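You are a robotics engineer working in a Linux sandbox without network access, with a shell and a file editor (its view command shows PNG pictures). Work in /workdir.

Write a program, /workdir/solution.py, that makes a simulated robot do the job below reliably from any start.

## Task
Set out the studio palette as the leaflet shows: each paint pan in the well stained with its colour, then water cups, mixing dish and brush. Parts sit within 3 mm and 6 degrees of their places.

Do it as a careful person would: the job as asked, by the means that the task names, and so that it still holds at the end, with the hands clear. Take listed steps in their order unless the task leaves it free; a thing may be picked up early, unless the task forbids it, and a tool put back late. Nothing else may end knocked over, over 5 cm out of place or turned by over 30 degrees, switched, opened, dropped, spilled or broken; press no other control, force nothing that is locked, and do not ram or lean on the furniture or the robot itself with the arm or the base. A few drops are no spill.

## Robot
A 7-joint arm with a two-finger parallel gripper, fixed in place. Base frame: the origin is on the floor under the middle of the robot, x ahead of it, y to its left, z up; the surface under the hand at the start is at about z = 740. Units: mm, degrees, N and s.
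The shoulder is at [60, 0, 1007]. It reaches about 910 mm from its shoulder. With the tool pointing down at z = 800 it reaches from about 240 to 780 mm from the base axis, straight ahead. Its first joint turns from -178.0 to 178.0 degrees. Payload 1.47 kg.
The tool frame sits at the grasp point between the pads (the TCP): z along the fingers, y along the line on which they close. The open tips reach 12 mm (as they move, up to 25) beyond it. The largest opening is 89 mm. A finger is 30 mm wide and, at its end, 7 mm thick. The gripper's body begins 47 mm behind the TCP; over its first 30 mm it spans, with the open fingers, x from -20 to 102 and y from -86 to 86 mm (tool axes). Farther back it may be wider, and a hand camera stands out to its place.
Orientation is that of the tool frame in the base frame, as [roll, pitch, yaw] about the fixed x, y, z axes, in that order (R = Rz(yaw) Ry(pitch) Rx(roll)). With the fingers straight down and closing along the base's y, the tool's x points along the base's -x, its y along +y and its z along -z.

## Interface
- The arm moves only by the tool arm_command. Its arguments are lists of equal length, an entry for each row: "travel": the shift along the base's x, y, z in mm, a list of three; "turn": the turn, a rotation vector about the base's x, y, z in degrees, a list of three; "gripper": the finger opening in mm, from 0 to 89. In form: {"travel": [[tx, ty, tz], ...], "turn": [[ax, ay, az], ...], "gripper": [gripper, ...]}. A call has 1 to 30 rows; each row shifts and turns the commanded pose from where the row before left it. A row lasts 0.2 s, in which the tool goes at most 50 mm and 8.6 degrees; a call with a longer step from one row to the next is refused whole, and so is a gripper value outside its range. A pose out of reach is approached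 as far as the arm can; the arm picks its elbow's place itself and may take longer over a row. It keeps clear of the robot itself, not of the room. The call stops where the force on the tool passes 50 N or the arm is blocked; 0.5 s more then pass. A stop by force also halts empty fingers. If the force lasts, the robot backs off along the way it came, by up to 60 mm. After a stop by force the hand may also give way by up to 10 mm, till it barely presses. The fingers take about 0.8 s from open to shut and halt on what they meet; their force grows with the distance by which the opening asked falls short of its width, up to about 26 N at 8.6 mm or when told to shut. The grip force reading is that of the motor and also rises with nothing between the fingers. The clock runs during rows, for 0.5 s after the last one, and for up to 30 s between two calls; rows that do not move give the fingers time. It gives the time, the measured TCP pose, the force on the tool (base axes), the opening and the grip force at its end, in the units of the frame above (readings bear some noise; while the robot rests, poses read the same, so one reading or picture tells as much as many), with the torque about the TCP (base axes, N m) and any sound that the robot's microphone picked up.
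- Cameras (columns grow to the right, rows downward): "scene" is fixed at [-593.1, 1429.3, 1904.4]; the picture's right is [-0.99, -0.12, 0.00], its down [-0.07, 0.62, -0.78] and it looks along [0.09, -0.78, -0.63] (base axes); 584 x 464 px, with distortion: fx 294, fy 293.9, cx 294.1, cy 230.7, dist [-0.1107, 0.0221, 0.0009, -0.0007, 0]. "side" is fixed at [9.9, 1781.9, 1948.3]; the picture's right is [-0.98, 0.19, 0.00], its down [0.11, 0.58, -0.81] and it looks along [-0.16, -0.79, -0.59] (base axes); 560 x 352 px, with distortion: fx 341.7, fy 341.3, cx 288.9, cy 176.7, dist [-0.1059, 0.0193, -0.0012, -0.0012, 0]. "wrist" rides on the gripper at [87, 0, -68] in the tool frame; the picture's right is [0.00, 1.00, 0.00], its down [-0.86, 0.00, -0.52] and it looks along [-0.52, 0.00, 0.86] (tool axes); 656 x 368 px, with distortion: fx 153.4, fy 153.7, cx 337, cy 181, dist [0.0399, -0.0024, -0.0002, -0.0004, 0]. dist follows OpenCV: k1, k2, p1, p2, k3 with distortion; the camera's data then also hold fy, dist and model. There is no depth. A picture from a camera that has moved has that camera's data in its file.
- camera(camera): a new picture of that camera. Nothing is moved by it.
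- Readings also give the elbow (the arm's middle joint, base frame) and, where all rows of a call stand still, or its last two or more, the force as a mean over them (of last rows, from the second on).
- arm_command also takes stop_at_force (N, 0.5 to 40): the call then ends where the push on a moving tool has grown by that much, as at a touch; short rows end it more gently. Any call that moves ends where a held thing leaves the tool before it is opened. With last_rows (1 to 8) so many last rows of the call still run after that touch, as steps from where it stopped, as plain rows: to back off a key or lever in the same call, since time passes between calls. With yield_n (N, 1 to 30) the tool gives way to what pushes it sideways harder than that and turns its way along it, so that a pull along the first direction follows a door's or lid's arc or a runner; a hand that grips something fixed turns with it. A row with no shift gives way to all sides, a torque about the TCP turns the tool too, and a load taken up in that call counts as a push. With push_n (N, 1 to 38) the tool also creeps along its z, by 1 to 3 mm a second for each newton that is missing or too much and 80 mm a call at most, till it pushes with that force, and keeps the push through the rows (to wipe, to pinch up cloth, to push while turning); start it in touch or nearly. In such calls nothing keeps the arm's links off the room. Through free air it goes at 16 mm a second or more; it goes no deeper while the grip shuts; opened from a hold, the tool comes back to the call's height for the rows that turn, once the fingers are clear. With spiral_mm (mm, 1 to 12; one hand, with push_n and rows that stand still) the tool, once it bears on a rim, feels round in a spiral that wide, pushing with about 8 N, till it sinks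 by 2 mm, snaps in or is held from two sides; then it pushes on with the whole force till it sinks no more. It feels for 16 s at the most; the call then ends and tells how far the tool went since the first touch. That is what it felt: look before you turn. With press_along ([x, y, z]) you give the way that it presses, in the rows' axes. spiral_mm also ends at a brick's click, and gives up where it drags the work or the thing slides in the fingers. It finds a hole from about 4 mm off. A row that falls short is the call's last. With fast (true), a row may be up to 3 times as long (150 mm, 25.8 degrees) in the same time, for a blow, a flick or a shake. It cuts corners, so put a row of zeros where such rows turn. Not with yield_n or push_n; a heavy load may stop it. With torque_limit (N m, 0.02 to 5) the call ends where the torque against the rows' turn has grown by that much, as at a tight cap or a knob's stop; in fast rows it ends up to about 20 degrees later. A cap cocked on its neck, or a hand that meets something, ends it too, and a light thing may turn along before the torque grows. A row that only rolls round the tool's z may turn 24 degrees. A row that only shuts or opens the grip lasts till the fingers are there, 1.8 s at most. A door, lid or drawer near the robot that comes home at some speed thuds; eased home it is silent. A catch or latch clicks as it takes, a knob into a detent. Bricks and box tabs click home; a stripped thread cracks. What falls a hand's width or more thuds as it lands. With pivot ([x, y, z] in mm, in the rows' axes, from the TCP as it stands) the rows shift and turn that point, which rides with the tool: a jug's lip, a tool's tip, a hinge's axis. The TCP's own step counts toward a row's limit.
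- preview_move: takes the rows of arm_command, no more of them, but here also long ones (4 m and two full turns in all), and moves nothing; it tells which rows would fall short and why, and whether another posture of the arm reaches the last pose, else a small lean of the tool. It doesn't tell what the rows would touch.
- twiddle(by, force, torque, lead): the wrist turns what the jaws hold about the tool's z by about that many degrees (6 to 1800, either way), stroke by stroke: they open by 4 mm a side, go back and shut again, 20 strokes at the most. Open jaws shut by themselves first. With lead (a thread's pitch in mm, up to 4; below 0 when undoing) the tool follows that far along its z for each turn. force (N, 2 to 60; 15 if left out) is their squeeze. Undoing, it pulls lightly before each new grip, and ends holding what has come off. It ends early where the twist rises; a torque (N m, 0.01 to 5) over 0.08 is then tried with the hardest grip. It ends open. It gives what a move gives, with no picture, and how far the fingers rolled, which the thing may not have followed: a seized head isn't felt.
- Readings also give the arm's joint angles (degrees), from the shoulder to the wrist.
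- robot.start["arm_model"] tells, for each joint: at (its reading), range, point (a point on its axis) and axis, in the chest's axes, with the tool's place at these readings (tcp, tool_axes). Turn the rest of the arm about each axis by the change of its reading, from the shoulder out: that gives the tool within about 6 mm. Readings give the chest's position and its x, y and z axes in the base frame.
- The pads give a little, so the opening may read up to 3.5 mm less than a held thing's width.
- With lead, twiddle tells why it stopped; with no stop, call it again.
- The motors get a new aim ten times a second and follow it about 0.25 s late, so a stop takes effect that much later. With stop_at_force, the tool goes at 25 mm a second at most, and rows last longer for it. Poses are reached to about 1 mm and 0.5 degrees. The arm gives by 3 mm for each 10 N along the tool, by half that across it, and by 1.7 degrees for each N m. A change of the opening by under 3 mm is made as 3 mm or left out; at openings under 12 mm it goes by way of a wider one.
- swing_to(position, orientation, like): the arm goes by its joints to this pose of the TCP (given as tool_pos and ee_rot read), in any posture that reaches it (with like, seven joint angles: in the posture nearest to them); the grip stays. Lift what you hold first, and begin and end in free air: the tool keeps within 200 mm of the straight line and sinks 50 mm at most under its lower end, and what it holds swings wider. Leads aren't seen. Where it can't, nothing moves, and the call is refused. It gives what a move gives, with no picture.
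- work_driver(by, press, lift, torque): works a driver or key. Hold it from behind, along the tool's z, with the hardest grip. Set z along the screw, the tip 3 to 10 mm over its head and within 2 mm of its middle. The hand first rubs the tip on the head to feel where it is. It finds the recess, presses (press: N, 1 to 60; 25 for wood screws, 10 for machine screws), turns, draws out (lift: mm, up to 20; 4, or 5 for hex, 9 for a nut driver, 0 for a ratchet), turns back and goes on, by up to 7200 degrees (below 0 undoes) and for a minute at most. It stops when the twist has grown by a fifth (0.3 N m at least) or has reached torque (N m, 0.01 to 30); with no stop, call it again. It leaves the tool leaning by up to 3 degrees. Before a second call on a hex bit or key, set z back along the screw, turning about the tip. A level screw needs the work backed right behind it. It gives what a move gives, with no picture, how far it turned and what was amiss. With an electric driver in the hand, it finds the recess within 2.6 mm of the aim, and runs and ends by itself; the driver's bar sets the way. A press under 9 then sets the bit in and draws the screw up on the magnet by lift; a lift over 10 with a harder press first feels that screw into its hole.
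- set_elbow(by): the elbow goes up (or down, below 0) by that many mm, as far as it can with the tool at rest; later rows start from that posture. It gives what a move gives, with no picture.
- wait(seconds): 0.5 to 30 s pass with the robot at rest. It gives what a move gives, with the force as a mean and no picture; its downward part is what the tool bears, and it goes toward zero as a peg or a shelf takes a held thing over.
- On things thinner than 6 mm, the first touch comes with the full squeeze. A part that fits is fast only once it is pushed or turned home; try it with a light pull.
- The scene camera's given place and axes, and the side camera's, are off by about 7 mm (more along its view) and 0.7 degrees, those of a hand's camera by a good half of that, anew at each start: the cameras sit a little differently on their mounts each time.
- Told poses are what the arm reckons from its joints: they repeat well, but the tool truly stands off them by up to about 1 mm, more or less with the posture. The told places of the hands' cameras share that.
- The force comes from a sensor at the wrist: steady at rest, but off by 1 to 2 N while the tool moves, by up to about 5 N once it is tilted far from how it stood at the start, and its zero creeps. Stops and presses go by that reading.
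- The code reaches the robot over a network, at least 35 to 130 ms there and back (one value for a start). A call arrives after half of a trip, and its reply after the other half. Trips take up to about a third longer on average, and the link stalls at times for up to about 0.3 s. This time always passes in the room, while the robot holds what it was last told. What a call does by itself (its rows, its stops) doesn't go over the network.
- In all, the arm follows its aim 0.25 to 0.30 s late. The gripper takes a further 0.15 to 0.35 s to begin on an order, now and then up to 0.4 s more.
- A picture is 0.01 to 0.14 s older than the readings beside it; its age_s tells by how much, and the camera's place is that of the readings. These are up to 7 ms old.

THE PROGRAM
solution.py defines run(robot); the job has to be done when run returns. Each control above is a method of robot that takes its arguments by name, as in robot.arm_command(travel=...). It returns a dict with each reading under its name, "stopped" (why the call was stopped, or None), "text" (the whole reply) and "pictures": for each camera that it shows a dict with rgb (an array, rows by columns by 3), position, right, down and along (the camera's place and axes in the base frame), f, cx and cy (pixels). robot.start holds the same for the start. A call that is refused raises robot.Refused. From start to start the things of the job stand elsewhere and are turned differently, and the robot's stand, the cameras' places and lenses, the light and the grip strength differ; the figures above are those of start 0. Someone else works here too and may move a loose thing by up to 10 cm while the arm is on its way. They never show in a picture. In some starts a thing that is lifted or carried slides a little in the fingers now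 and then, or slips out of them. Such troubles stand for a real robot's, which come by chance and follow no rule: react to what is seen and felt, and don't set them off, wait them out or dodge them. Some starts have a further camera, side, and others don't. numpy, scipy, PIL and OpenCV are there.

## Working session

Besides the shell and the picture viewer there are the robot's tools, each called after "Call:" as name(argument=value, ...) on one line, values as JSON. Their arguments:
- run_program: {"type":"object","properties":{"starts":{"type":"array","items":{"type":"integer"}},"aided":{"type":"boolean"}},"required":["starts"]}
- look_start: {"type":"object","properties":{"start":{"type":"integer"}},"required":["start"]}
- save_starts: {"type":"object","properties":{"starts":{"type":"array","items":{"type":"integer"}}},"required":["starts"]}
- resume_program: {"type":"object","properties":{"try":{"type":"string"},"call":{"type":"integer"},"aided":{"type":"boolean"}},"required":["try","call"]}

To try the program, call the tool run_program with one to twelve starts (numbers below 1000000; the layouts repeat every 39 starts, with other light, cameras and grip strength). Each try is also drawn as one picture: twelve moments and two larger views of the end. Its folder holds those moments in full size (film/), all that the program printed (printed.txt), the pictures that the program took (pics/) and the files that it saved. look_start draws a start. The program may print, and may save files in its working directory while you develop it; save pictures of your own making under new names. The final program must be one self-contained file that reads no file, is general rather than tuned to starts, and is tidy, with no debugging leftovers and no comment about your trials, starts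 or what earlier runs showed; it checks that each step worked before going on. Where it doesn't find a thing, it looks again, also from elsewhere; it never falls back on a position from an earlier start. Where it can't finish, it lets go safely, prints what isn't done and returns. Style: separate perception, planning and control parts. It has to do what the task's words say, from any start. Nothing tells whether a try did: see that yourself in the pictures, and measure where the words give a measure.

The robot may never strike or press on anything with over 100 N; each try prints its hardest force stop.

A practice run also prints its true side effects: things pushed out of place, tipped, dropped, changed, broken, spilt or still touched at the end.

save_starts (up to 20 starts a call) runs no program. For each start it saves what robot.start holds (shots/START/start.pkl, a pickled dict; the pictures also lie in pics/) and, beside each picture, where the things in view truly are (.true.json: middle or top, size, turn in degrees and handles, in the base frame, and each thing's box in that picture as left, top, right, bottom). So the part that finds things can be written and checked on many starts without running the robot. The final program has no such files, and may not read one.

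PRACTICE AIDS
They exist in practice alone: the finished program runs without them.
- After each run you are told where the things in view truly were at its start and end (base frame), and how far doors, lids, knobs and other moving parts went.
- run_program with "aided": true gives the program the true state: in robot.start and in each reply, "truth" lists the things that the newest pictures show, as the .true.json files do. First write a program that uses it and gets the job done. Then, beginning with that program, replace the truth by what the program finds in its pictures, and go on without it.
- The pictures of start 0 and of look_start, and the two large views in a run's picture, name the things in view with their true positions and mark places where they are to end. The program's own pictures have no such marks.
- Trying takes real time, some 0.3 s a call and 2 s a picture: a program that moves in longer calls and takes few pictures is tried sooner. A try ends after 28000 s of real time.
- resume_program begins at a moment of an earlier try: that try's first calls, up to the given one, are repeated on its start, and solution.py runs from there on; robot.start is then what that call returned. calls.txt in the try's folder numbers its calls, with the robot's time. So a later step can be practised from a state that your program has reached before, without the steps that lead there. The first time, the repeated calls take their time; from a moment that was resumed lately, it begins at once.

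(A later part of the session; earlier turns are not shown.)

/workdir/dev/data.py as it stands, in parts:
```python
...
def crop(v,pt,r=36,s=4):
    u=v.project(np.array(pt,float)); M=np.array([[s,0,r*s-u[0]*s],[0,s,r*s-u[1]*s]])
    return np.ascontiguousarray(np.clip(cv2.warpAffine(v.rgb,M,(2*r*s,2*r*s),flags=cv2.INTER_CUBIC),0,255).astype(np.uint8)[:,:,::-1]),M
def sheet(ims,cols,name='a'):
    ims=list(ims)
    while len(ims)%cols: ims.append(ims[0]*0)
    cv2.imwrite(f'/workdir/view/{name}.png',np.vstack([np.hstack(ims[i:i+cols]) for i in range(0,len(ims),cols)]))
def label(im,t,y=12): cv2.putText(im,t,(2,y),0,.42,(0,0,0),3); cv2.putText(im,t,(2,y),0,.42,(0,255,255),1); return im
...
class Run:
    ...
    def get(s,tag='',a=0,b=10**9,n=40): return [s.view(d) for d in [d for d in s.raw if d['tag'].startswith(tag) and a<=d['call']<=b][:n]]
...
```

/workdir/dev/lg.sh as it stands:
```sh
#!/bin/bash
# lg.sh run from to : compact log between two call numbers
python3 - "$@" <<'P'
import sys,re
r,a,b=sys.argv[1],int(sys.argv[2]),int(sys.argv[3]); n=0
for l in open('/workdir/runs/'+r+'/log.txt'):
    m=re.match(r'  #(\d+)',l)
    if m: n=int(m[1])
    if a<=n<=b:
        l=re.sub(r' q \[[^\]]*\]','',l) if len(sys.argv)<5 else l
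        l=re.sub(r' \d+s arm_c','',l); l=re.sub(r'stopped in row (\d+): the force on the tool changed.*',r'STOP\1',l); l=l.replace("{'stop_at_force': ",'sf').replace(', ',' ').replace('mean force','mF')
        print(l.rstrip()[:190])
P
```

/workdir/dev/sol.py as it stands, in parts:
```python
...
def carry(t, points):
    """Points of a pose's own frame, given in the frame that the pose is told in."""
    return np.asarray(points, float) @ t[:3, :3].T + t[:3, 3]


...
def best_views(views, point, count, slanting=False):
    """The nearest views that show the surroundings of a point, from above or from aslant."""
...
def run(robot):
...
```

Call:
run_program(starts=[5,7,10,11,12,13,14,16], aided=true)

```text
start 5: the program ran to its end; ended at 1456 s after 1300 calls; force stops 0; side effects: none; picture: runs/015_start5/film.png
truly, at the start (base frame, mm): green paint pan middle [541.0, 102.0, 748.0], turned -133.0 degrees; teal paint pan middle [390.0, 126.0, 759.0], turned -52.0 degrees; blue paint pan middle [518.0, 159.0, 759.0], turned 46.0 degrees; black paint pan middle [-42.0, 532.0, 759.0], turned -71.0 degrees; grey paint pan middle [589.0, 162.0, 755.0], turned -87.0 degrees; brown paint pan middle [204.0, 684.0, 759.0], turned 122.0 degrees; purple paint pan middle [270.0, 625.0, 759.0], turned -77.0 degrees; pink paint pan middle [105.0, 717.0, 759.0], turned 133.0 degrees; red paint pan middle [332.0, 131.0, 759.0], turned -51.0 degrees; orange paint pan middle [232.0, 233.0, 759.0], turned 59.0 degrees; gold paint pan middle [523.0, 266.0, 759.0], turned -13.0 degrees; yellow paint pan middle [30.0, 627.0, 759.0], turned 117.0 degrees; beige paint pan middle [91.0, 564.0, 759.0], turned 170.0 degrees; white paint pan middle [351.0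, 190.0, 759.0], turned -78.0 degrees; mixing dish middle [145.0, 633.0, 766.0], turned -41.0 degrees; small water cup middle [536.0, 465.0, 759.0], turned -42.0 degrees
truly, at the end (base frame, mm): green paint pan middle [279.0, 523.0, 765.0], turned -45.0 degrees; teal paint pan middle [312.0, 490.0, 765.0], turned -45.0 degrees; blue paint pan middle [365.0, 372.0, 770.0], turned 52.0 degrees; black paint pan middle [377.0, 425.0, 765.0], turned -44.0 degrees; grey paint pan middle [410.0, 393.0, 765.0], turned -45.0 degrees; brown paint pan middle [395.0, 337.0, 765.0], turned -135.0 degrees; purple paint pan middle [340.0, 420.0, 772.0], turned 22.0 degrees; pink paint pan middle [307.0, 291.0, 765.0], turned 135.0 degrees; red paint pan middle [275.0, 324.0, 765.0], turned -45.0 degrees; orange paint pan middle [242.0, 356.0, 765.0], turned 135.0 degrees; gold paint pan middle [210.0, 388.0, 765.0], turned -44.0 degrees; yellow paint pan middle [178.0, 421.0, 765.0], turned 135.0 degrees; beige paint pan middle [191.0, 477.0, 765.0], turned 45.0 degrees; white paint pan middle [224.0, 509.0, 765.0], turned -135.0 degrees; mixing dish middle [145.0, 633.0, 766.0], turned -41.0 degrees; small water cup middle [536.0, 465.0, 759.0], turned -42.0 degrees
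s.n > BUDGET[0] or time.time() - s.t0 > BUDGET[1]: raise RuntimeError('dev budget')
                                                          ^^^^^^^^^^^^^^^^^^^^^^^^^^^^^^^^
RuntimeError: dev budget

2299s #1301 survey missing ['second cup'] #116; survey missing [] #219; put_home:grey the arm was stopped on its way #239; put_home:blue the arm was stopped on its way #319; bring_home:blue there is no way to grip it #346; bring_home:blue there is no way to grip it #355; bring_home:blue there is no way to grip it #364; bring_home:blue there is no way to grip it #373; bring_home:blue there is no way to grip it

start 7: the program ran to its end; ended at 1760 s after 1300 calls; force stops 0; side effects: none; picture: runs/015_start7/film.png
truly, at the start (base frame, mm): green paint pan middle [573.0, 39.0, 759.0], turned 75.0 degrees; teal paint pan middle [553.0, -33.0, 759.0], turned -125.0 degrees; blue paint pan middle [689.0, 43.0, 754.0], turned -113.0 degrees; black paint pan middle [269.0, 503.0, 759.0], turned 25.0 degrees; grey paint pan middle [640.0, -8.0, 748.0], turned -48.0 degrees; brown paint pan middle [380.0, 557.0, 759.0], turned 178.0 degrees; purple paint pan middle [244.0, 429.0, 759.0], turned -35.0 degrees; pink paint pan middle [217.0, 237.0, 759.0], turned -90.0 degrees; red paint pan middle [518.0, -83.0, 756.0], turned -39.0 degrees; orange paint pan middle [403.0, 69.0, 759.0], turned 30.0 degrees; gold paint pan middle [592.0, 129.0, 759.0], turned -108.0 degrees; yellow paint pan middle [120.0, 469.0, 759.0], turned 50.0 degrees; beige paint pan middle [172.0, 450.0, 759.0], turned -54.0 degrees; white paint pan middle [596.0, 218.0, 759.0], turned -172.0 degrees; mixing dish middle [210.0, 566.0, 766.0], turned 41.0 degrees; small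 water cup middle [739.0, 145.0, 768.0], turned 67.0 degrees
truly, at the end (base frame, mm): green paint pan middle [385.0, 417.0, 765.0], turned -45.0 degrees; teal paint pan middle [417.0, 384.0, 765.0], turned 135.0 degrees; blue paint pan middle [450.0, 352.0, 765.0], turned 135.0 degrees; black paint pan middle [483.0, 319.0, 765.0], turned 134.0 degrees; grey paint pan middle [515.0, 287.0, 765.0], turned 135.0 degrees; brown paint pan middle [502.0, 230.0, 765.0], turned -135.0 degrees; purple paint pan middle [469.0, 199.0, 765.0], turned 45.0 degrees; pink paint pan middle [431.0, 135.0, 772.0], turned 141.0 degrees; red paint pan middle [381.0, 217.0, 765.0], turned -45.0 degrees; orange paint pan middle [349.0, 250.0, 765.0], turned 135.0 degrees; gold paint pan middle [316.0, 283.0, 765.0], turned -45.0 degrees; yellow paint pan middle [283.0, 314.0, 765.0], turned -45.0 degrees; beige paint pan middle [297.0, 371.0, 765.0], turned -135.0 degrees; white paint pan middle [330.0, 403.0, 765.0], turned -135.0 degrees; mixing dish middle [295.0, 439.0, 781.0], turned -2.0 degrees; small water cup middle [529.0, 264.0, 786.0], turned -179.0 degrees
s.n > BUDGET[0] or time.time() - s.t0 > BUDGET[1]: raise RuntimeError('dev budget')
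                                                          ^^^^^^^^^^^^^^^^^^^^^^^^^^^^^^^^
RuntimeError: dev budget

3031s #1301 put_home:black the arm was stopped on its way #142; put_home:pink the arm was stopped on its way #454; survey missing ['pink'] #538; survey missing ['pink'] #595; bring_home:pink it was not found #595; survey missing [] #664; survey missing ['pink'] #757; bring_home:pink it was not found #757; put_home:first cup the arm was stopped on its way #774; survey missing ['pink', 'second cup'] #907; surve

start 10: the program ran to its end; ended at 1320 s after 1103 calls; force stops 0; side effects: none; picture: runs/015_start10/film.png
truly, at the start (base frame, mm): green paint pan middle [521.0, 282.0, 759.0], turned -121.0 degrees; teal paint pan middle [441.0, 185.0, 759.0], turned -73.0 degrees; blue paint pan middle [509.0, 62.0, 753.0], turned 133.0 degrees; black paint pan middle [48.0, 539.0, 759.0], turned -45.0 degrees; grey paint pan middle [625.0, 199.0, 755.0], turned 33.0 degrees; brown paint pan middle [100.0, 506.0, 759.0], turned 130.0 degrees; purple paint pan middle [145.0, 548.0, 759.0], turned -41.0 degrees; pink paint pan middle [-30.0, 600.0, 759.0], turned -6.0 degrees; red paint pan middle [578.0, 441.0, 757.0], turned -62.0 degrees; orange paint pan middle [691.0, 296.0, 759.0], turned 75.0 degrees; gold paint pan middle [549.0, 216.0, 759.0], turned 47.0 degrees; yellow paint pan middle [35.0, 668.0, 759.0], turned -78.0 degrees; beige paint pan middle [80.0, 745.0, 754.0], turned -170.0 degrees; white paint pan middle [379.0, 226.0, 759.0], turned 52.0 degrees; mixing dish middle [180.0, 668.0, 766.0], turned -41.0 degrees; small water cup middle [548.0, 371.0, 768.0], turned 135.0 degrees
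truly, at the end (base frame, mm): teal paint pan middle [347.0, 525.0, 765.0], turned 135.0 degrees; blue paint pan middle [380.0, 493.0, 765.0], turned -45.0 degrees; black paint pan middle [412.0, 460.0, 765.0], turned -45.0 degrees; grey paint pan middle [445.0, 428.0, 765.0], turned 135.0 degrees; brown paint pan middle [431.0, 372.0, 765.0], turned 45.0 degrees; purple paint pan middle [399.0, 340.0, 765.0], turned 45.0 degrees; pink paint pan middle [343.0, 326.0, 765.0], turned -45.0 degrees; red paint pan middle [311.0, 359.0, 765.0], turned 135.0 degrees; orange paint pan middle [278.0, 391.0, 765.0], turned 135.0 degrees; gold paint pan middle [245.0, 424.0, 765.0], turned 135.0 degrees; yellow paint pan middle [213.0, 456.0, 765.0], turned -45.0 degrees; beige paint pan middle [226.0, 512.0, 765.0], turned 46.0 degrees; white paint pan middle [259.0, 544.0, 765.0], turned 45.0 degrees; mixing dish middle [225.0, 599.0, 778.0], turned -45.0 degrees; small water cup middle [358.0, 380.0, 774.0], turned 178.0 degrees; small water cup middle [391.0, 414.0, 774.0], turned 124.0 degrees
Not set out: mixing dish.
2323s #1103 put_home:red the arm was stopped on its way #455; put_home:first cup the arm was stopped on its way #568; survey missing [] #661; put_home:second cup the arm was stopped on its way #700; survey missing [] #781; put_home:mixing dish the arm was stopped on its way #832; bring_home:mixing dish there is no way to grip it #859; bring_home:mixing dish there is no way to grip it #868; bring_home:mixing d

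start 11: the program ran to its end; ended at 1703 s after 1300 calls; force stops 0; side effects: none; picture: runs/015_start11/film.png
truly, at the start (base frame, mm): green paint pan middle [589.0, 93.0, 759.0], turned 118.0 degrees; teal paint pan middle [626.0, 51.0, 754.0], turned -99.0 degrees; blue paint pan middle [689.0, 211.0, 759.0], turned -149.0 degrees; black paint pan middle [195.0, 359.0, 753.0], turned -110.0 degrees; grey paint pan middle [647.0, 138.0, 759.0], turned -120.0 degrees; brown paint pan middle [245.0, 505.0, 759.0], turned 140.0 degrees; purple paint pan middle [334.0, 696.0, 759.0], turned 25.0 degrees; pink paint pan middle [266.0, 303.0, 755.0], turned -37.0 degrees; red paint pan middle [541.0, 223.0, 759.0], turned -49.0 degrees; orange paint pan middle [640.0, 424.0, 759.0], turned 113.0 degrees; gold paint pan middle [522.0, 144.0, 759.0], turned 108.0 degrees; yellow paint pan middle [133.0, 657.0, 753.0], turned -179.0 degrees; beige paint pan middle [207.0, 556.0, 759.0], turned -54.0 degrees; white paint pan middle [399.0, 211.0, 759.0], turned -144.0 degrees; mixing dish middle [286.0, 633.0, 766.0], turned -41.0 degrees; small water cup middle [692.0, 317.0, 768.0], turned 170.0 degrees
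truly, at the end (base frame, mm): green paint pan middle [420.0, 523.0, 765.0], turned 135.0 degrees; teal paint pan middle [425.0, 422.0, 765.0], turned -104.0 degrees; blue paint pan middle [486.0, 457.0, 765.0], turned -45.0 degrees; black paint pan middle [519.0, 425.0, 765.0], turned 135.0 degrees; grey paint pan middle [551.0, 392.0, 765.0], turned -45.0 degrees; brown paint pan middle [537.0, 337.0, 765.0], turned 45.0 degrees; purple paint pan middle [505.0, 304.0, 765.0], turned 45.0 degrees; pink paint pan middle [449.0, 291.0, 765.0], turned -45.0 degrees; red paint pan middle [416.0, 323.0, 765.0], turned -45.0 degrees; orange paint pan middle [384.0, 356.0, 765.0], turned 135.0 degrees; gold paint pan middle [351.0, 389.0, 765.0], turned 135.0 degrees; yellow paint pan middle [125.0, 659.0, 748.0], turned -179.0 degrees; beige paint pan middle [332.0, 477.0, 765.0], turned -135.0 degrees; white paint pan middle [365.0, 509.0, 765.0], turned -135.0 degrees; mixing dish middle [566.0, 169.0, 766.0], turned -72.0 degrees; small water cup middle [497.0, 379.0, 775.0], turned -36.0 degrees
s.n > BUDGET[0] or time.time() - s.t0 > BUDGET[1]: raise RuntimeError('dev budget')
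                                                          ^^^^^^^^^^^^^^^^^^^^^^^^^^^^^^^^
RuntimeError: dev budget

3292s #1301 survey missing ['second cup'] #93; survey missing [] #150; put_home:black the arm was stopped on its way #214; put_home:teal the arm was stopped on its way #296; survey missing ['teal'] #398; survey missing ['teal'] #455; bring_home:teal it was not found #455; bring_home:yellow there is no way to grip it #590; bring_home:yellow there is no way to grip it #596; bring_home:yellow there is no way to

start 12: the program ran to its end; ended at 1877 s after 1300 calls; force stops 0; side effects: none; picture: runs/015_start12/film.png
truly, at the start (base frame, mm): green paint pan middle [620.0, 144.0, 759.0], turned -41.0 degrees; teal paint pan middle [567.0, 91.0, 759.0], turned -52.0 degrees; blue paint pan middle [740.0, 175.0, 759.0], turned -170.0 degrees; black paint pan middle [280.0, 318.0, 759.0], turned -6.0 degrees; grey paint pan middle [663.0, 180.0, 759.0], turned 7.0 degrees; brown paint pan middle [232.0, 366.0, 759.0], turned 13.0 degrees; purple paint pan middle [112.0, 568.0, 753.0], turned 123.0 degrees; pink paint pan middle [283.0, 684.0, 759.0], turned 134.0 degrees; red paint pan middle [422.0, 154.0, 756.0], turned -76.0 degrees; orange paint pan middle [789.0, 211.0, 759.0], turned 51.0 degrees; gold paint pan middle [688.0, 81.0, 759.0], turned 6.0 degrees; yellow paint pan middle [232.0, 576.0, 759.0], turned 146.0 degrees; beige paint pan middle [204.0, 623.0, 759.0], turned 178.0 degrees; white paint pan middle [677.0, 256.0, 759.0], turned 41.0 degrees; mixing dish middle [322.0, 598.0, 766.0], turned -41.0 degrees; small water cup middle [535.0, 153.0, 768.0], turned 47.0 degrees
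truly, at the end (base frame, mm): green paint pan middle [457.0, 487.0, 765.0], turned -45.0 degrees; teal paint pan middle [489.0, 455.0, 765.0], turned -45.0 degrees; blue paint pan middle [400.0, 472.0, 772.0], turned 45.0 degrees; black paint pan middle [554.0, 390.0, 765.0], turned 135.0 degrees; grey paint pan middle [586.0, 358.0, 765.0], turned 135.0 degrees; brown paint pan middle [465.0, 407.0, 765.0], turned -121.0 degrees; purple paint pan middle [468.0, 341.0, 770.0], turned -136.0 degrees; pink paint pan middle [484.0, 256.0, 765.0], turned -45.0 degrees; red paint pan middle [452.0, 288.0, 765.0], turned -45.0 degrees; orange paint pan middle [563.0, 222.0, 759.0], turned -61.0 degrees; gold paint pan middle [387.0, 353.0, 765.0], turned -45.0 degrees; yellow paint pan middle [278.0, 481.0, 759.0], turned -121.0 degrees; beige paint pan middle [368.0, 441.0, 765.0], turned 45.0 degrees; white paint pan middle [559.0, 301.0, 772.0], turned -140.0 degrees; mixing dish middle [322.0, 598.0, 766.0], turned -41.0 degrees; small water cup middle [535.0, 153.0, 768.0], turned 47.0 degrees
s.n > BUDGET[0] or time.time() - s.t0 > BUDGET[1]: raise RuntimeError('dev budget')
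                                                          ^^^^^^^^^^^^^^^^^^^^^^^^^^^^^^^^
RuntimeError: dev budget

3460s #1301 put_home:blue the arm was stopped on its way #145; survey missing ['blue'] #238; survey missing [] #295; bring_home:blue it was not found #319; put_home:white the arm was stopped on its way #381; short 3.6 white #423; put_home:purple the arm was stopped on its way #488; survey missing ['blue', 'purple'] #575; survey missing ['purple'] #641; bring_home:purple it was not found #641; put_home:brown t

start 13: the program ran to its end; ended at 1163 s after 930 calls; force stops 0; side effects: none; picture: runs/015_start13/film.png
truly, at the start (base frame, mm): green paint pan middle [590.0, 238.0, 759.0], turned 135.0 degrees; teal paint pan middle [526.0, 14.0, 748.0], turned -39.0 degrees; blue paint pan middle [497.0, 117.0, 759.0], turned 115.0 degrees; black paint pan middle [124.0, 335.0, 759.0], turned -94.0 degrees; grey paint pan middle [583.0, 165.0, 759.0], turned -81.0 degrees; brown paint pan middle [45.0, 403.0, 759.0], turned 121.0 degrees; purple paint pan middle [265.0, 633.0, 759.0], turned 161.0 degrees; pink paint pan middle [-8.0, 472.0, 759.0], turned 22.0 degrees; red paint pan middle [378.0, 141.0, 759.0], turned -161.0 degrees; orange paint pan middle [441.0, 10.0, 759.0], turned 79.0 degrees; gold paint pan middle [464.0, 71.0, 759.0], turned -128.0 degrees; yellow paint pan middle [24.0, 605.0, 755.0], turned 74.0 degrees; beige paint pan middle [95.0, 495.0, 759.0], turned -11.0 degrees; white paint pan middle [276.0, 180.0, 759.0], turned -149.0 degrees; mixing dish middle [180.0, 598.0, 766.0], turned -41.0 degrees; small water cup middle [535.0, 377.0, 768.0], turned 157.0 degrees
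truly, at the end (base frame, mm): green paint pan middle [315.0, 487.0, 765.0], turned -45.0 degrees; teal paint pan middle [347.0, 455.0, 765.0], turned -45.0 degrees; blue paint pan middle [380.0, 422.0, 765.0], turned -45.0 degrees; black paint pan middle [412.0, 390.0, 765.0], turned -45.0 degrees; grey paint pan middle [445.0, 357.0, 765.0], turned -45.0 degrees; brown paint pan middle [431.0, 301.0, 765.0], turned 45.0 degrees; purple paint pan middle [399.0, 269.0, 765.0], turned -136.0 degrees; pink paint pan middle [343.0, 255.0, 765.0], turned -45.0 degrees; red paint pan middle [311.0, 288.0, 765.0], turned 135.0 degrees; orange paint pan middle [278.0, 320.0, 765.0], turned 135.0 degrees; gold paint pan middle [245.0, 353.0, 765.0], turned -46.0 degrees; yellow paint pan middle [213.0, 386.0, 765.0], turned -45.0 degrees; beige paint pan middle [227.0, 442.0, 765.0], turned -135.0 degrees; white paint pan middle [259.0, 474.0, 765.0], turned -136.0 degrees; mixing dish middle [308.0, 393.0, 772.0], turned -45.0 degrees; small water cup middle [391.0, 343.0, 774.0], turned 171.0 degrees
The palette is set out.
1957s #930 put_home:green the arm was stopped on its way #195; put_home:orange the arm was stopped on its way #389; put_home:red the arm was stopped on its way #446; put_home:pink the arm was stopped on its way #503; put_home:second cup the arm was stopped on its way #613; survey missing [] #709; put_home:mixing dish the arm was stopped on its way #760; bring_home:mixing dish there is no way to grip it #775;

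start 14: the program ran to its end; ended at 1706 s after 1300 calls; force stops 0; side effects: none; picture: runs/015_start14/film.png
truly, at the start (base frame, mm): green paint pan middle [327.0, -411.0, 748.0], turned 69.0 degrees; teal paint pan middle [402.0, -410.0, 753.0], turned -168.0 degrees; blue paint pan middle [365.0, -287.0, 759.0], turned 117.0 degrees; black paint pan middle [278.0, 131.0, 759.0], turned -133.0 degrees; grey paint pan middle [424.0, -306.0, 759.0], turned 2.0 degrees; brown paint pan middle [608.0, 162.0, 759.0], turned 165.0 degrees; purple paint pan middle [318.0, 190.0, 759.0], turned -118.0 degrees; pink paint pan middle [332.0, 322.0, 759.0], turned -19.0 degrees; red paint pan middle [637.0, -271.0, 748.0], turned 174.0 degrees; orange paint pan middle [245.0, -210.0, 753.0], turned -167.0 degrees; gold paint pan middle [478.0, -318.0, 759.0], turned -2.0 degrees; yellow paint pan middle [375.0, 363.0, 755.0], turned -174.0 degrees; beige paint pan middle [452.0, 333.0, 759.0], turned -91.0 degrees; white paint pan middle [556.0, -299.0, 759.0], turned 144.0 degrees; mixing dish middle [500.0, 245.0, 766.0], turned -86.0 degrees; small water cup middle [586.0, -200.0, 768.0], turned -58.0 degrees
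truly, at the end (base frame, mm): green paint pan middle [517.0, 72.0, 765.0], turned 90.0 degrees; teal paint pan middle [517.0, 26.0, 765.0], turned 91.0 degrees; blue paint pan middle [517.0, -20.0, 765.0], turned 90.0 degrees; black paint pan middle [517.0, -66.0, 765.0], turned 90.0 degrees; grey paint pan middle [518.0, -112.0, 765.0], turned -90.0 degrees; brown paint pan middle [468.0, -141.0, 765.0], turned 0.0 degrees; purple paint pan middle [422.0, -142.0, 765.0], turned 0.0 degrees; pink paint pan middle [373.0, -112.0, 765.0], turned -90.0 degrees; red paint pan middle [373.0, -66.0, 765.0], turned -90.0 degrees; orange paint pan middle [373.0, -20.0, 765.0], turned -89.0 degrees; gold paint pan middle [373.0, 26.0, 765.0], turned 90.0 degrees; yellow paint pan middle [373.0, 73.0, 765.0], turned 90.0 degrees; beige paint pan middle [422.0, 102.0, 765.0], turned 180.0 degrees; white paint pan middle [468.0, 102.0, 765.0], turned -180.0 degrees; mixing dish middle [451.0, 40.0, 784.0], turned -89.0 degrees; small water cup middle [422.0, -84.0, 774.0], turned -39.0 degrees
s.n > BUDGET[0] or time.time() - s.t0 > BUDGET[1]: raise RuntimeError('dev budget')
                                                          ^^^^^^^^^^^^^^^^^^^^^^^^^^^^^^^^
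RuntimeError: dev budget

2905s #1301 put_home:grey the arm was stopped on its way #101; put_home:black the arm was stopped on its way #197; put_home:yellow the arm was stopped on its way #433; set_down:red the arm was stopped on its way #563; put_home:pink the arm was stopped on its way #621; put_home:first cup the arm was stopped on its way #721; survey missing [] #808; set_down:second cup the arm was stopped on its way #850; survey

start 16: the program ran to its end; ended at 1822 s after 1300 calls; force stops 0; side effects: pal pink is still touched; picture: runs/015_start16/film.png
truly, at the start (base frame, mm): green paint pan middle [690.0, 148.0, 759.0], turned 93.0 degrees; teal paint pan middle [525.0, 141.0, 759.0], turned -89.0 degrees; blue paint pan middle [608.0, 79.0, 759.0], turned -135.0 degrees; black paint pan middle [188.0, 488.0, 759.0], turned 110.0 degrees; grey paint pan middle [540.0, 47.0, 759.0], turned -46.0 degrees; brown paint pan middle [154.0, 383.0, 759.0], turned 17.0 degrees; purple paint pan middle [320.0, 201.0, 759.0], turned -6.0 degrees; pink paint pan middle [17.0, 525.0, 755.0], turned 45.0 degrees; red paint pan middle [614.0, 387.0, 759.0], turned -166.0 degrees; orange paint pan middle [592.0, 299.0, 759.0], turned 50.0 degrees; gold paint pan middle [605.0, 223.0, 759.0], turned 91.0 degrees; yellow paint pan middle [126.0, 661.0, 753.0], turned 137.0 degrees; beige paint pan middle [149.0, 552.0, 759.0], turned 58.0 degrees; white paint pan middle [670.0, 260.0, 759.0], turned -30.0 degrees; mixing dish middle [251.0, 598.0, 766.0], turned -41.0 degrees; small water cup middle [694.0, 376.0, 759.0], turned 133.0 degrees
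truly, at the end (base frame, mm): green paint pan middle [385.0, 488.0, 765.0], turned -44.0 degrees; teal paint pan middle [418.0, 455.0, 765.0], turned 135.0 degrees; blue paint pan middle [451.0, 422.0, 765.0], turned -45.0 degrees; black paint pan middle [483.0, 390.0, 765.0], turned 135.0 degrees; grey paint pan middle [516.0, 357.0, 765.0], turned 135.0 degrees; brown paint pan middle [502.0, 302.0, 765.0], turned 45.0 degrees; purple paint pan middle [470.0, 269.0, 765.0], turned 45.0 degrees; pink paint pan middle [329.0, 473.0, 783.0], turned -135.0 degrees; red paint pan middle [381.0, 288.0, 765.0], turned 135.0 degrees; orange paint pan middle [349.0, 320.0, 765.0], turned 135.0 degrees; gold paint pan middle [316.0, 353.0, 765.0], turned 135.0 degrees; yellow paint pan middle [284.0, 386.0, 765.0], turned 135.0 degrees; beige paint pan middle [297.0, 441.0, 765.0], turned 45.0 degrees; white paint pan middle [330.0, 474.0, 765.0], turned 45.0 degrees; mixing dish middle [251.0, 598.0, 766.0], turned -41.0 degrees; small water cup middle [692.0, 379.0, 759.0], turned 133.0 degrees
s.n > BUDGET[0] or time.time() - s.t0 > BUDGET[1]: raise RuntimeError('dev budget')
                                                          ^^^^^^^^^^^^^^^^^^^^^^^^^^^^^^^^
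RuntimeError: dev budget

3469s #1301 put_home:green the arm was stopped on its way #210; put_home:white the arm was stopped on its way #289; pick:white the part has moved #316; pick:white the part has moved #325; pick:white the part has moved #334; short 7.3 white #352; unseated white #360; bring_home:white there is no way to grip it #366; bring_home:white there is no way to grip it #375; bring_home:white there is no way to grip it #
```

```bash
cd /workdir/runs; for s in 5 7 10 11 12 13 14 16; do echo "== $s"; grep -h "FORCED" 015_start$s/log.txt | tr '\n' ';'; echo; grep -h EVENTS 015_start$s/log.txt | sed 's/put_home:[a-z ]* the arm was stopped on its way/DROP/g; s/bring_home://g; s/there is no way to grip it/NOGRIP/g; s/survey missing/sm/g' | tr ';' '\n' | grep -v staged | awk '{k=$1" "$2; if (k!=p) printf "%s;", $0; p=k}' | cut -c1-1100; echo; done; cat ../dev/data.py
```

```text
== 5
FORCED DROP grey [92. 72. 42.];FORCED DROP blue [55. 57. 72.];FORCED DROP white [-83.   7.  86.];FORCED DROP purple [54. 15. 85.];FORCED DROP red [ 45. -71.  87.];
EVENTS sm ['second cup'] #116; sm [] #219; DROP #239; DROP #319; blue NOGRIP #346; DROP #479; DROP #558; purple NOGRIP #591; DROP #830; blue NOGRIP #944; purple NOGRIP #1148;

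== 7
FORCED DROP black [-47.  64.  71.];FORCED DROP pink [ 92. -72.  42.];FORCED DROP first cup [65. 23. 96.];FORCED DROP second cup [103.  32.  99.];FORCED DROP mixing dish [-103.   12.   96.];
 DROP #142; DROP #454; sm ['pink'] #538; pink it was not found #595; sm [] #664; sm ['pink'] #757; pink it was not found #757; DROP #774; sm ['pink', 'second cup'] #907; sm ['second cup'] #1028; sm [] #1085; DROP #1105; second cup it was not found #1183; DROP #1212; mixing dish NOGRIP #1239;

== 10
FORCED DROP red [ 46. -72.  72.];FORCED DROP first cup [85. 14. 82.];FORCED DROP second cup [ 64. -24.  73.];FORCED DROP mixing dish [-108.   18.   82.];FORCED DROP brush [ 1. 54. 80.];
 DROP #455; DROP #568; sm [] #661; DROP #700; sm [] #781; DROP #832; mixing dish NOGRIP #859; DROP #1049;

== 11
FORCED DROP black [46. 72. 72.];FORCED DROP teal [-22.  62.  70.];FORCED DROP orange [175.  76.  80.];FORCED DROP first cup [64. 25. 52.];FORCED DROP mixing dish [-69.   9.  97.];
EVENTS sm ['second cup'] #93; sm [] #150; DROP #214; DROP #296; sm ['teal'] #398; teal it was not found #455; yellow NOGRIP #590; take:yellow the fingers met something #614; yellow NOGRIP #620; set_down:orange the arm was stopped on its way #688; sm ['teal'] #844; teal it was not found #913; yellow NOGRIP #919; take:yellow the fingers met something #961; yellow NOGRIP #967; DROP #996; sm ['teal'] #1127; DROP #1178; short 16.8 mixing dish #1214; short 16.6 mixing dish #1218; short 16.4 mixing dish #1222; jiggled 16.3 #1223; put_home:mixing dish the part does not go in #1224; set_down:mixing dish the arm was stopped on its way #1226; short 15.8 mixing dish #1250; short 15.9 mixing dish #1254; jiggled 15.5 #1259; put_home:mixing dish the part does not go in #1260; short 16.0 mixing dish #1284; jiggled 15.8 #1293; put_home:mixing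 dish the part does not go in #1294;

== 12
FORCED DROP blue [ 2. 72. 72.];FORCED DROP white [33. 41. 86.];FORCED DROP purple [ 85. -31.  87.];FORCED DROP brown [44. -6. 85.];FORCED DROP yellow [-91. -72.  87.];FORCED DROP orange [110. -84.  85.];FORCED DROP pink [-17. -83.  87.];
EVENTS DROP #145; sm ['blue'] #238; sm [] #295; blue it was not found #319; DROP #381; short 3.6 white #423; DROP #488; sm ['blue', 'purple'] #575; sm ['purple'] #641; purple it was not found #641; DROP #656; set_down:brown the arm was stopped on its way #658; DROP #681; sm ['purple'] #783; sm ['purple', 'brown'] #867; brown it was not found #867; DROP #884; sm ['purple', 'brown', 'yellow'] #977; yellow it was not found #977; DROP #1035; orange it was not found #1062; DROP #1123; doubtful ['white'] #1197; short 3.9 white #1235; blue it was not found #1266; purple it was not found #1266; brown it was not found #1266; yellow it was not found #1266; orange it was not found #1266; unseated first cup #1294;

== 13
FORCED DROP green [-92.  72.  42.];FORCED DROP orange [  0. -72.  42.];FORCED DROP red [ 47. -72.  72.];FORCED DROP pink [ 11. -91.  72.];FORCED DROP second cup [ 65. -23.  52.];FORCED DROP mixing dish [-30.   1.  52.];FORCED DROP brush [-1. 11. 65.];
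EVENTS DROP #195; DROP #389; DROP #446; DROP #503; DROP #613; sm [] #709; DROP #760; mixing dish NOGRIP #775; DROP #876;

== 14
FORCED DROP grey [124.  56.  73.];FORCED DROP yellow [-93. -73.  72.];FORCED DROP red [236.  51.  50.];FORCED DROP pink [ 91. -72.  73.];FORCED DROP first cup [111.  71.  74.];FORCED DROP second cup [169. 102.  80.];FORCED DROP mixing dish [-31.  -1.  53.];FORCED DROP brush [ -0. -28.  79.];
EVENTS DROP #101; DROP #197; DROP #433; set_down:red the arm was stopped on its way #563; DROP #621; DROP #721; sm [] #808; set_down:second cup the arm was stopped on its way #850; sm [] #955; doubtful ['orange'] #1011; DROP #1034; mixing dish NOGRIP #1049; doubtful ['white'] #1109; sm [] #1202; mixing dish NOGRIP #1214; DROP #1291;

== 16
FORCED DROP green [100.  61.  72.];FORCED DROP white [-122.   23.   72.];FORCED DROP orange [ 47. -32.  86.];FORCED DROP red [105.  75.  87.];FORCED DROP brush [131.  41.  80.];FORCED DROP pink [-20. -92.  88.];
EVENTS DROP #210; DROP #289; pick:white the part has moved #316; short 7.3 white #352; unseated white #360; white NOGRIP #366; DROP #551; set_down:orange the arm was stopped on its way #589; DROP #644; set_down:brush the arm was stopped on its way #685; cleared for red #728; red NOGRIP #734; DROP #801; sm ['pink'] #888; pink it was not found #948; short 14.6 white #978; jiggled 14.2 #987; put_home:white the part does not go in #988; set_down:white the arm was stopped on its way #990; short 12.6 white #1016; jiggled 12.2 #1025; put_home:white the part does not go in #1026; set_down:white the arm was stopped on its way #1057; slid white [ 0.8 -0.   4.5] p-1.0 #1079; short 12.9 white #1081; slid white [ 0.8 -0.   4.5] p-1.0 #1083; short 12.9 white #1085; slid white [ 0.8 -0.   4.5] p-1.0 #1087; short 13.1 white #1089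; jiggled 12.6 #1090; put_home:white the part does not go in #1091; short 12.7 white #1117; short 12.6 white #1121; short 12.5 white #1125; jiggled 12.4 #1126; put_home:white the part does not go in #1127; slid white [ 0.7 -0.   4.1] p-0.8 #1149; short 12.4 white #1153; slid

from sol import *
import sol, pickle, glob, time
np.set_printoptions(suppress=True,linewidth=200)
def shots(run,mount=None):
    if mount is None:
        d=pickle.load(open(run+'/shots.pkl','rb')); mount=Mount(d,reading_pose(d)); c=cal(run); mount.error=c['err']; mount.place=c.get('place',mount.place)
    out=[]
    with open(run+'/shots.pkl','rb') as f:
        while True:
            try: d=pickle.load(f)
            except EOFError: break
            d['rgb']=cv2.imdecode(d['rgb'],1)
            v=View(d,reading_pose(d),d['width'],mount); v.tag=d['tag']; v.truth=d['truth']; v.call=d['call']; out.append(v)
    return out
def cal(run): return pickle.load(open(run+'/cal.pkl','rb'))
def crop(v,pt,r=36,s=4):
    u=v.project(np.array(pt,float)); M=np.array([[s,0,r*s-u[0]*s],[0,s,r*s-u[1]*s]])
    return np.ascontiguousarray(np.clip(cv2.warpAffine(v.rgb,M,(2*r*s,2*r*s),flags=cv2.INTER_CUBIC),0,255).astype(np.uint8)[:,:,::-1]),M
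def sheet(ims,cols,name='a'):
    ims=list(ims)
    while len(ims)%cols: ims.append(ims[0]*0)
    cv2.imwrite(f'/workdir/view/{name}.png',np.vstack([np.hstack(ims[i:i+cols]) for i in range(0,len(ims),cols)]))
def label(im,t,y=12): cv2.putText(im,t,(2,y),0,.42,(0,0,0),3); cv2.putText(im,t,(2,y),0,.42,(0,255,255),1); return im
def ray(v,u):
    K=np.array([[v.focal[0],0,v.middle[0]],[0,v.focal[1],v.middle[1]],[0,0,1]])
    x=cv2.undistortPointsIter(np.array([[u]],float),K,np.array(v.distortion,float),None,None,(3,50,1e-6))[0,0]
    return unit(v.camera[:3,:3]@np.r_[x,1])
def uncrop(M,p): return (np.array(p,float)-M[:,2])/M[0,0]
def onz(v,u,z): d=ray(v,u); return v.eye+d*(z-v.eye[2])/d[2]
def tri(obs):
    A=np.zeros((3,3));b=np.zeros(3)
    for v,u in obs: d=ray(v,u); Q=np.eye(3)-np.outer(d,d); A+=Q; b+=Q@v.eye
    return np.linalg.solve(A,b)

def draw(im,M,v,part,col=None):
    S=part.shape; w=S.weights_from(carry(inverse(part.pose),v.eye),part.pose[2,:3]); i=np.nonzero(w)[0]
    for k,u in zip(i,v.project(carry(part.pose,S.points[i]))):
        p=M@np.r_[u,1]; cv2.circle(im,(int(p[0]*4),int(p[1]*4)),4,col or [(0,0,255),(0,255,0),(255,255,0)][S.looks[k]],-1,8,2)
    return im
def sname(s): return 'white' if s is WHITE_PAN else s.kind
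def nms(parts):
    out=[]
    for p in parts:
        if not any(p.overlaps(o) for o in out): out.append(p)
    return out
def truth_pose(v,name):
    for t in v.truth or []:
        if t['name'].startswith(name): return t
class Run:
    def __init__(s,name):
        s.dir=name if '/' in name else '/workdir/runs/'+name; s.name=s.dir.split('/')[-1]; s.cal=cal(s.dir); s.raw=[]
        with open(s.dir+'/shots.pkl','rb') as f:
            while True:
                try: s.raw.append(pickle.load(f))
                except EOFError: break
        s.mount=Mount(s.raw[0],reading_pose(s.raw[0])); s.mount.error=s.cal['err']; s.mount.place=s.cal.get('place',s.mount.place); s.P=s.cal['P']; s.F=s.cal.get('frame',s.P); s._g=None
    def view(s,d):
        d=dict(d); d['rgb']=cv2.imdecode(d['rgb'],1); v=View(d,reading_pose(d),d['width'],s.mount); v.tag=d['tag']; v.truth=d['truth']; v.call=d['call']; return v
    def get(s,tag='',a=0,b=10**9,n=40): return [s.view(d) for d in [d for d in s.raw if d['tag'].startswith(tag) and a<=d['call']<=b][:n]]
    def first(s): return [s.view(d) for d in s.raw[:30] if d['tag'] in('find_palette:','survey:')][:23]
    @property
    def G(s):
        if s._g is None: s._g=Ground(s.F,s.first()); s._g.lay_palette(s.P)
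        return s._g
def runs(pat): return (Run(r) for r in sorted(glob.glob('/workdir/runs/'+pat)))
```

```bash
cd /workdir/dev; export OMP_NUM_THREADS=1; cat > v1.py <<'E'
from data import *
import sys
# cases: run, call range, local point
cases=eval(sys.argv[1]); ims=[]; N=int(sys.argv[2]) if len(sys.argv)>2 else 4
for run,a,b,pt,*r in cases:
    R=Run(run); pt=np.array(pt,float)
    if pt[2]<200: pt=carry(R.P,pt)
    vs=best_views(R.get('',a,b,30),pt,N)
    row=[]
    r=r[0] if r else 40
    for v in vs:
        im,M=crop(v,pt,r,120//r); im=cv2.resize(im,(240,240)); row.append(label(im,'%s #%d'%(run[4:],v.call)))
    while len(row)<N: row.append(np.zeros((240,240,3),np.uint8))
    ims+=row
sheet(ims,int(sys.argv[3]) if len(sys.argv)>3 else N)
E
python3 v1.py "[('015_start5',320,346,(365,372,770)),('015_start5',560,591,(340,420,772)),('015_start7',455,538,(431,135,772)),('015_start11',297,398,(425,422,765)),('015_start12',146,319,(400,472,772)),('015_start12',489,641,(468,341,770)),('015_start12',657,867,(465,407,765)),('015_start12',885,977,(278,481,759)),('015_start12',1036,1062,(563,222,759)),('015_start11',560,590,(127,659,750))]" 3 6
```

```text
(no output)
```

View /workdir/view/a.png

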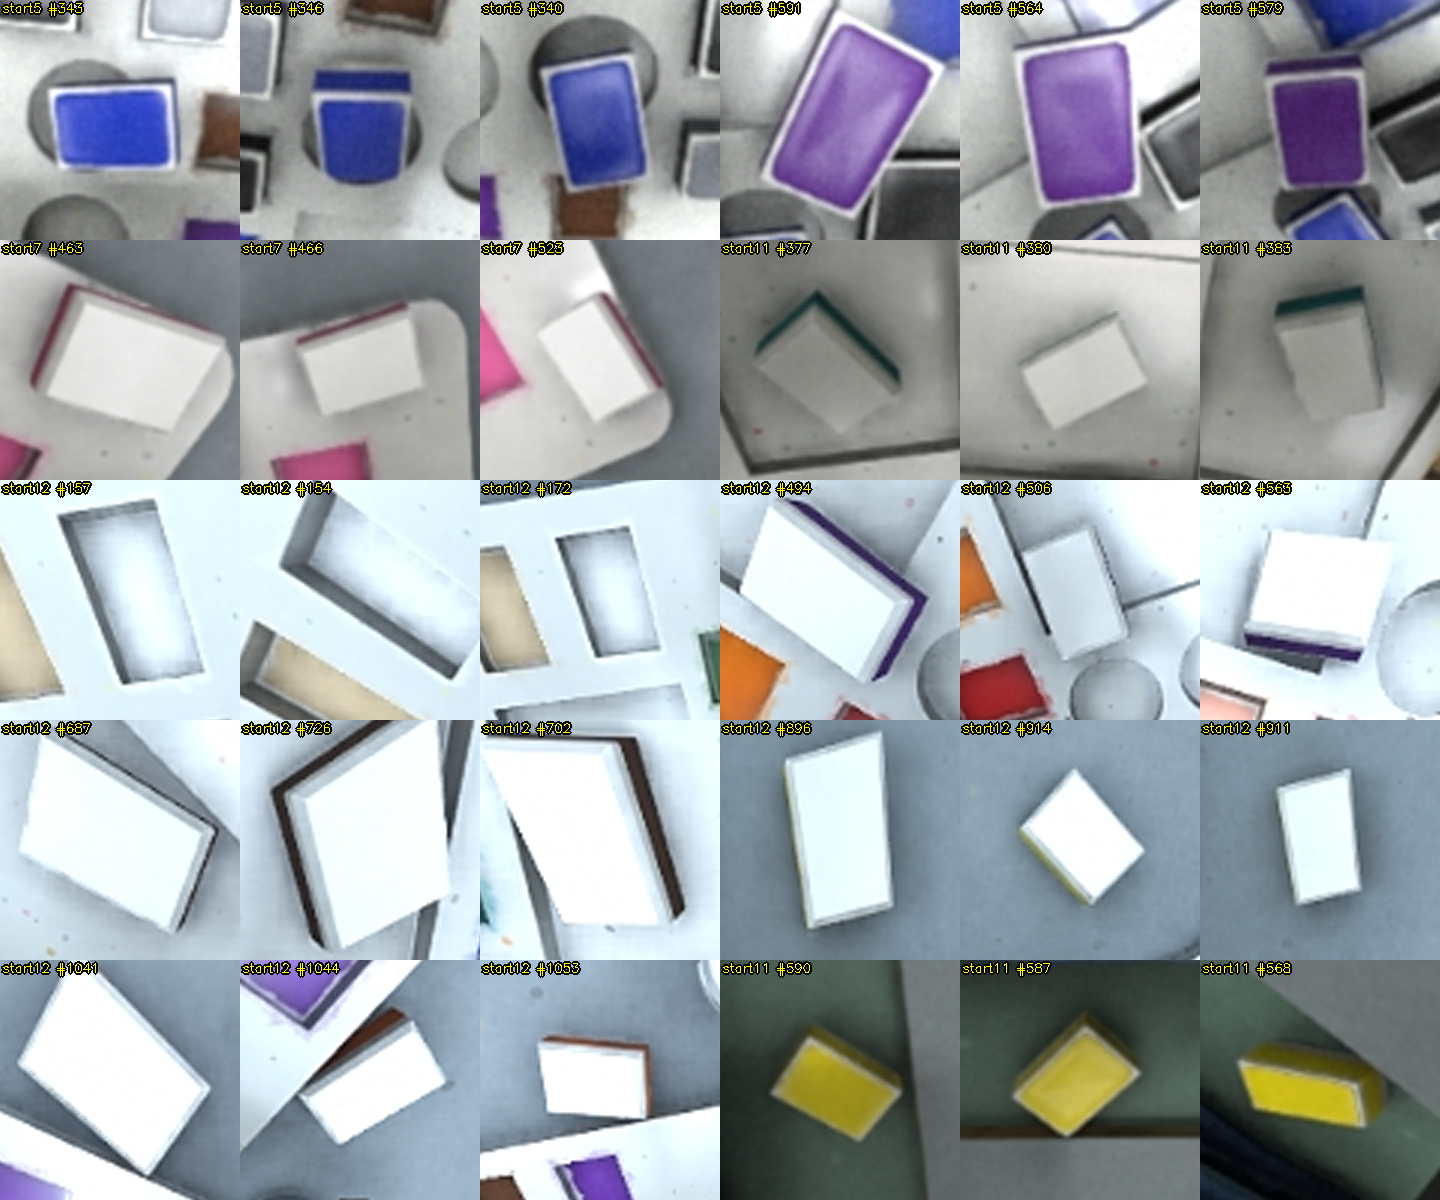

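```bash
cd /workdir; dev/lg.sh 015_start11 540 640 | grep -v "^  #\|^=\|off " | head -60; cat src/40_kinematics.py
```

```text
<<< set_down None
<< bring_home False
>> bring_home [purple] #540 1625s
<<< clear_the_way False
>>> seek [purple <pan [-280.4 -104.4 -5.0] tilt 0 yaw 34 s0.00> 128] #540 1625s
<<<< confirmed <pan [-280.0 -105.4 -5.0] tilt 0 yaw 34 s0.65> best <pan [-280.0 -105.4 -5.0] tilt 0 yaw 34 s0.65>
<<< seek [<pan [-280.0 -105.4 -5.0] tilt 0 yaw 34 s0.65> [V V]]
<<< is_home False
>>> pick [purple <pan [-280.0 -105.4 -5.0] tilt 0 yaw 34 s0.65> [V V]] #546 1633s
>>>> take [<pan [-279.9 -105.4 -5.0] tilt 0 yaw 34 s0.69> [0.0 0.0 26.3] 26.00] #549 1636s
<<<< take None [0.0 0.0 25.8]
<<< pick <plan 0.6 w26 tz[0.0 0.0 -1.0] home>
>>> put_home [purple <plan 0.6 w26 tz[0.0 0.0 -1.0] home>] #553 1642s
<<<< look V held [0.2 0.  0. ] p-0.0 | firm 0.51 slid 0.51 [ 0.  -0.   0.3] p-0.1
<<<< palette_nearby [[435.0 406.8 763.9] 0.93] [ 0.47  0.09  0.    0.    0.   -0.04]
<<<< lower 0.12
<<< put_home None
<<<< palette_nearby [[434.8 407.0 763.9] 0.96] [ 0.14  0.15  0.    0.    0.   -0.05]
<<<< sits_right True purple [<pan [121.9 -22.8 1.0] tilt 0 yaw 90 s0.44>] [0.3 0.  0.3]
<<< is_home True
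<< bring_home True
<< lay_palette None [0. 0. 0. 0. 0. 0.]
< set_out None
> set_out [brown] #562 1660s
<< lay_palette None [0. 0. 0. 0. 0. 0.]
>> bring_home [brown] #562 1660s
<<< clear_the_way False
>>> seek [brown <pan [-203.4 -64.9 -5.0] tilt 0 yaw 186 s0.55> 128] #562 1660s
<<<< confirmed <pan [-203.5 -65.2 -5.0] tilt 0 yaw 185 s0.66> best <pan [-203.5 -65.2 -5.0] tilt 0 yaw 185 s0.66>
<<< seek [<pan [-203.5 -65.2 -5.0] tilt 0 yaw 185 s0.66> [V V]]
<<< is_home False
>>> pick [brown <pan [-203.5 -65.2 -5.0] tilt 0 yaw 185 s0.66> [V V]] #568 1669s
>>>> take [<pan [-203.4 -65.1 -5.0] tilt 0 yaw 185 s0.66> [0.0 0.0 25.6] 38.00] #571 1677s
<<<< take None [0.3 0.0 25.6]
<<< pick <plan 1.0 w38 tz[0.0 0.0 -1.0] home>
>>> put_home [brown <plan 1.0 w38 tz[0.0 0.0 -1.0] home>] #575 1684s
<<<< look V held [0.3 0.  0. ] p-0.0 | firm 0.55 slid 0.57 [-0.2 -0.   0.4] p-1.2
<<<< palette_nearby [[434.5 406.9 763.9] 0.89] [ 0.07 -0.18  0.    0.    0.    0.02]
<<<< lower 0.21
<<< put_home None
<<<< palette_nearby [[434.4 406.9 763.9] 0.88] [-0.04 -0.24  0.    0.    0.   -0.  ]
<<<< sits_right True brown [<pan [121.7 23.0 1.0] tilt 0 yaw 90 s0.48>] [0.3 0.  0. ]
<<< is_home True
<< bring_home True
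<< lay_palette None [0. 0. 0. 0. 0. 0.]
< set_out None
> set_out [yellow] #584 1701s
<< lay_palette None [0. 0. 0. 0. 0. 0.]
>> bring_home [yellow] #584 1701s
<<< clear_the_way False
>>> seek [yellow <pan [-397.5 -40.6 -16.0] tilt 0 yaw 46 s0.54> 128] #584 1701s
<<<< confirmed <pan [-397.3 -40.8 -16.0] tilt 0 yaw 46 s0.59> best <pan [-397.3 -40.8 -16.0] tilt 0 yaw 46 s0.59>
<<< seek [<pan [-397.3 -40.8 -16.0] tilt 0 yaw 46 s0.59> [V V]]
<<< is_home False
>>> pick [yellow <pan [-397.3 -40.8 -16.0] tilt 0 yaw 46 s0.59> [V V]] #590 1711s
<<< pick None
<<< clear_the_way False
!! bring_home TROUBLE there is no way to grip it
>> free_the_hand [yellow] #590 1712s
<< free_the_hand None
# =============================================================================
# Planning: postures and paths
# =============================================================================


class Kinematics:
    """The arm's chain, from the model that the robot gives at the start."""

    def __init__(self, start):
        model = start["arm_model"]
        chest = pose(start["chest position"], np.array(start["chest axes"], float).T)
        self.zero = np.array(model["at"], float)
        self.limits = np.array(model["range"], float)
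        self.points = carry(chest, model["point"])
        self.axes = unit(np.array(model["axis"], float) @ chest[:3, :3].T)
        self.tool = pose(carry(chest, model["tcp"]), reading_pose(start)[:3, :3])
        self.shoulder = self.points[1]

    def forward(self, joints):
        """The tool's pose and how it changes with each joint (per degree)."""
        chain, points, axes = np.eye(4), [], []
        for point, axis, angle in zip(self.points, self.axes, joints - self.zero):
            points.append(chain[:3, :3] @ point + chain[:3, 3])
            axes.append(chain[:3, :3] @ axis)
            rotation = turn(axis * angle)
            chain = chain @ pose(point - rotation @ point, rotation)
        tool, axes = chain @ self.tool, np.array(axes)
        return tool, np.vstack([np.radians(np.cross(axes, tool[:3, 3] - points)).T / 5, axes.T])

    def azimuth(self, point):
        return bearing(point - self.shoulder)

    def spin(self, tool):
        """How far the camera's side is turned from pointing away from the robot."""
        outward = self.azimuth(tool[:3, 3])
        upright = Rotation.align_vectors([-Z], [tool[:3, 2]])[0].as_matrix()
        return wrap(bearing(upright @ tool[:3, 0]) - outward)

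    def posture(self, tool):
        """Elbow-up joint angles for a tool pose, well inside all limits, or None."""
        wrist = tool[:3, 3] - 247 * tool[:3, 2]
        if not 130 < np.linalg.norm((wrist - self.shoulder)[:2]) < 730:
            return None
        joints = np.array([self.azimuth(wrist), 15, 0, 100, 0, 60, -self.spin(tool)], float)
        for _ in range(40):
            now, slope = self.forward(joints)
            error = np.r_[(tool[:3, 3] - now[:3, 3]) / 5,
                          np.degrees(cv2.Rodrigues(tool[:3, :3] @ now[:3, :3].T)[0].ravel())]
            if np.abs(error).max() < 0.1:
                joints[6] = wrap(joints[6])
                inside = (joints > self.limits[:, 0] + 10) & (joints < self.limits[:, 1] - 10)
                return joints if inside.all() and joints[3] > 38 else None
            slope[:, 2] = 0
            change = slope.T @ np.linalg.solve(slope @ slope.T + 0.002 * np.eye(6), error)
            joints = joints + change * min(1.0, 25 / np.abs(change).max())
        return None

    def freedom(self, joints):
        """How far the joints are from their limits; below 1 the posture is cramped."""
        room = np.minimum(joints - self.limits[:, 0], self.limits[:, 1] - joints)
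        return float((room / (35, 15, 35, 5, 25, 15, 8)).min())

    def glide(self, start, end, joints):
        """Poses along a straight way, the wrist rolling the way that its joint allows."""
        first = -joints[6] + wrap(self.spin(start) + joints[6])
        roll = first - self.spin(end)
        unrolled = end[:3, :3] @ turn(-Z * roll)
        swing = turn_vector(unrolled @ start[:3, :3].T)
        shift = end[:3, 3] - start[:3, 3]
        total = swing + roll * start[:3, 2]
        count = int(max(np.linalg.norm(shift) / 44, np.linalg.norm(total) / 7.5)) + 1
        return [pose(start[:3, 3] + shift * s, turn(swing * s) @ start[:3, :3] @ turn(Z * roll * s))
                for s in np.arange(1, count + 1) / count]


def reading_pose(reading):
    return pose(reading["tool_pos"],
                Rotation.from_euler("xyz", reading["ee_rot"], degrees=True).as_matrix())


def between(start, end, step=44.0):
    """Poses along the straight way between two nearby poses."""
    shift, swing = end[:3, 3] - start[:3, 3], turn_vector(end[:3, :3] @ start[:3, :3].T)
    count = int(max(np.linalg.norm(shift) / step, np.linalg.norm(swing) / 7.5)) + 1
    return [pose(start[:3, 3] + shift * s, turn(swing * s) @ start[:3, :3])
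            for s in np.arange(1, count + 1) / count]


def nearest_on(path, tool):
    """The pose on a path of straight pieces that is nearest to the tool."""
    a, b = min(zip(path, path[1:]), key=lambda ends: np.linalg.norm((ends[0] + ends[1] - 2 * tool)[:3, 3]))
    way = unit(b[:3, 3] - a[:3, 3])
    return shifted(b, way * ((tool - b)[:3, 3] @ way))


def hand_boxes(opening):
    """Boxes round the hand: both fingers, the body, the camera and the wrist."""
    half, tip = opening / 2, tip_reach(opening)
    return [((-15, half, tip - 40), (15, half + 9, tip)),
            ((-15, -half - 9, tip - 40), (15, -half, tip)),
            ((-20, -half - 24, -47), (20, half + 24, tip - 38)),
            ((-22, -half - 42, -77), (22, half + 42, -47)),
            ((20, -48, -90), (102, 48, -47)),
            ((-42, -62, -150), (42, 62, -77)),
            ((-52, -52, -290), (52, 52, -150))]


@functools.lru_cache(maxsize=None)
def hand_points(opening):
    """Points on the hand's surface; close together on the fingers."""
    points = []
    for index, (low, high) in enumerate(hand_boxes(opening)):
        spacing = (4, 4, 10, 12, 12, 20, 25)[index]
        lines = [np.linspace(a, b, int(abs(b - a) / spacing) + 2) for a, b in zip(low, high)]
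        grid = np.stack(np.meshgrid(*lines), -1).reshape(-1, 3)
        points.append(grid[((grid == low) | (grid == high)).any(1)])
    return np.vstack(points)


def lowest_point(tool, opening):
    """The height of the hand's lowest point."""
    return (hand_points(round(opening)) @ tool[2, :3]).min() + tool[2, 3]


def backed(tool, by):
    """A tool pose drawn back along the fingers."""
    return shifted(tool, -by * tool[:3, 2])


def viewpoint(target, distance, heading, lean, floor):
    """The tool's pose from which the camera faces a point, the hand above a floor."""
    axes = hand_axes(heading, lean)
    sight = axes @ CAMERA_AXIS
    tool = pose(target - sight * distance - axes @ CAMERA_PLACE, axes)
    short = max(0.0, floor - lowest_point(tool, OPEN))
    return shifted(tool, sight * short / sight[2])
```

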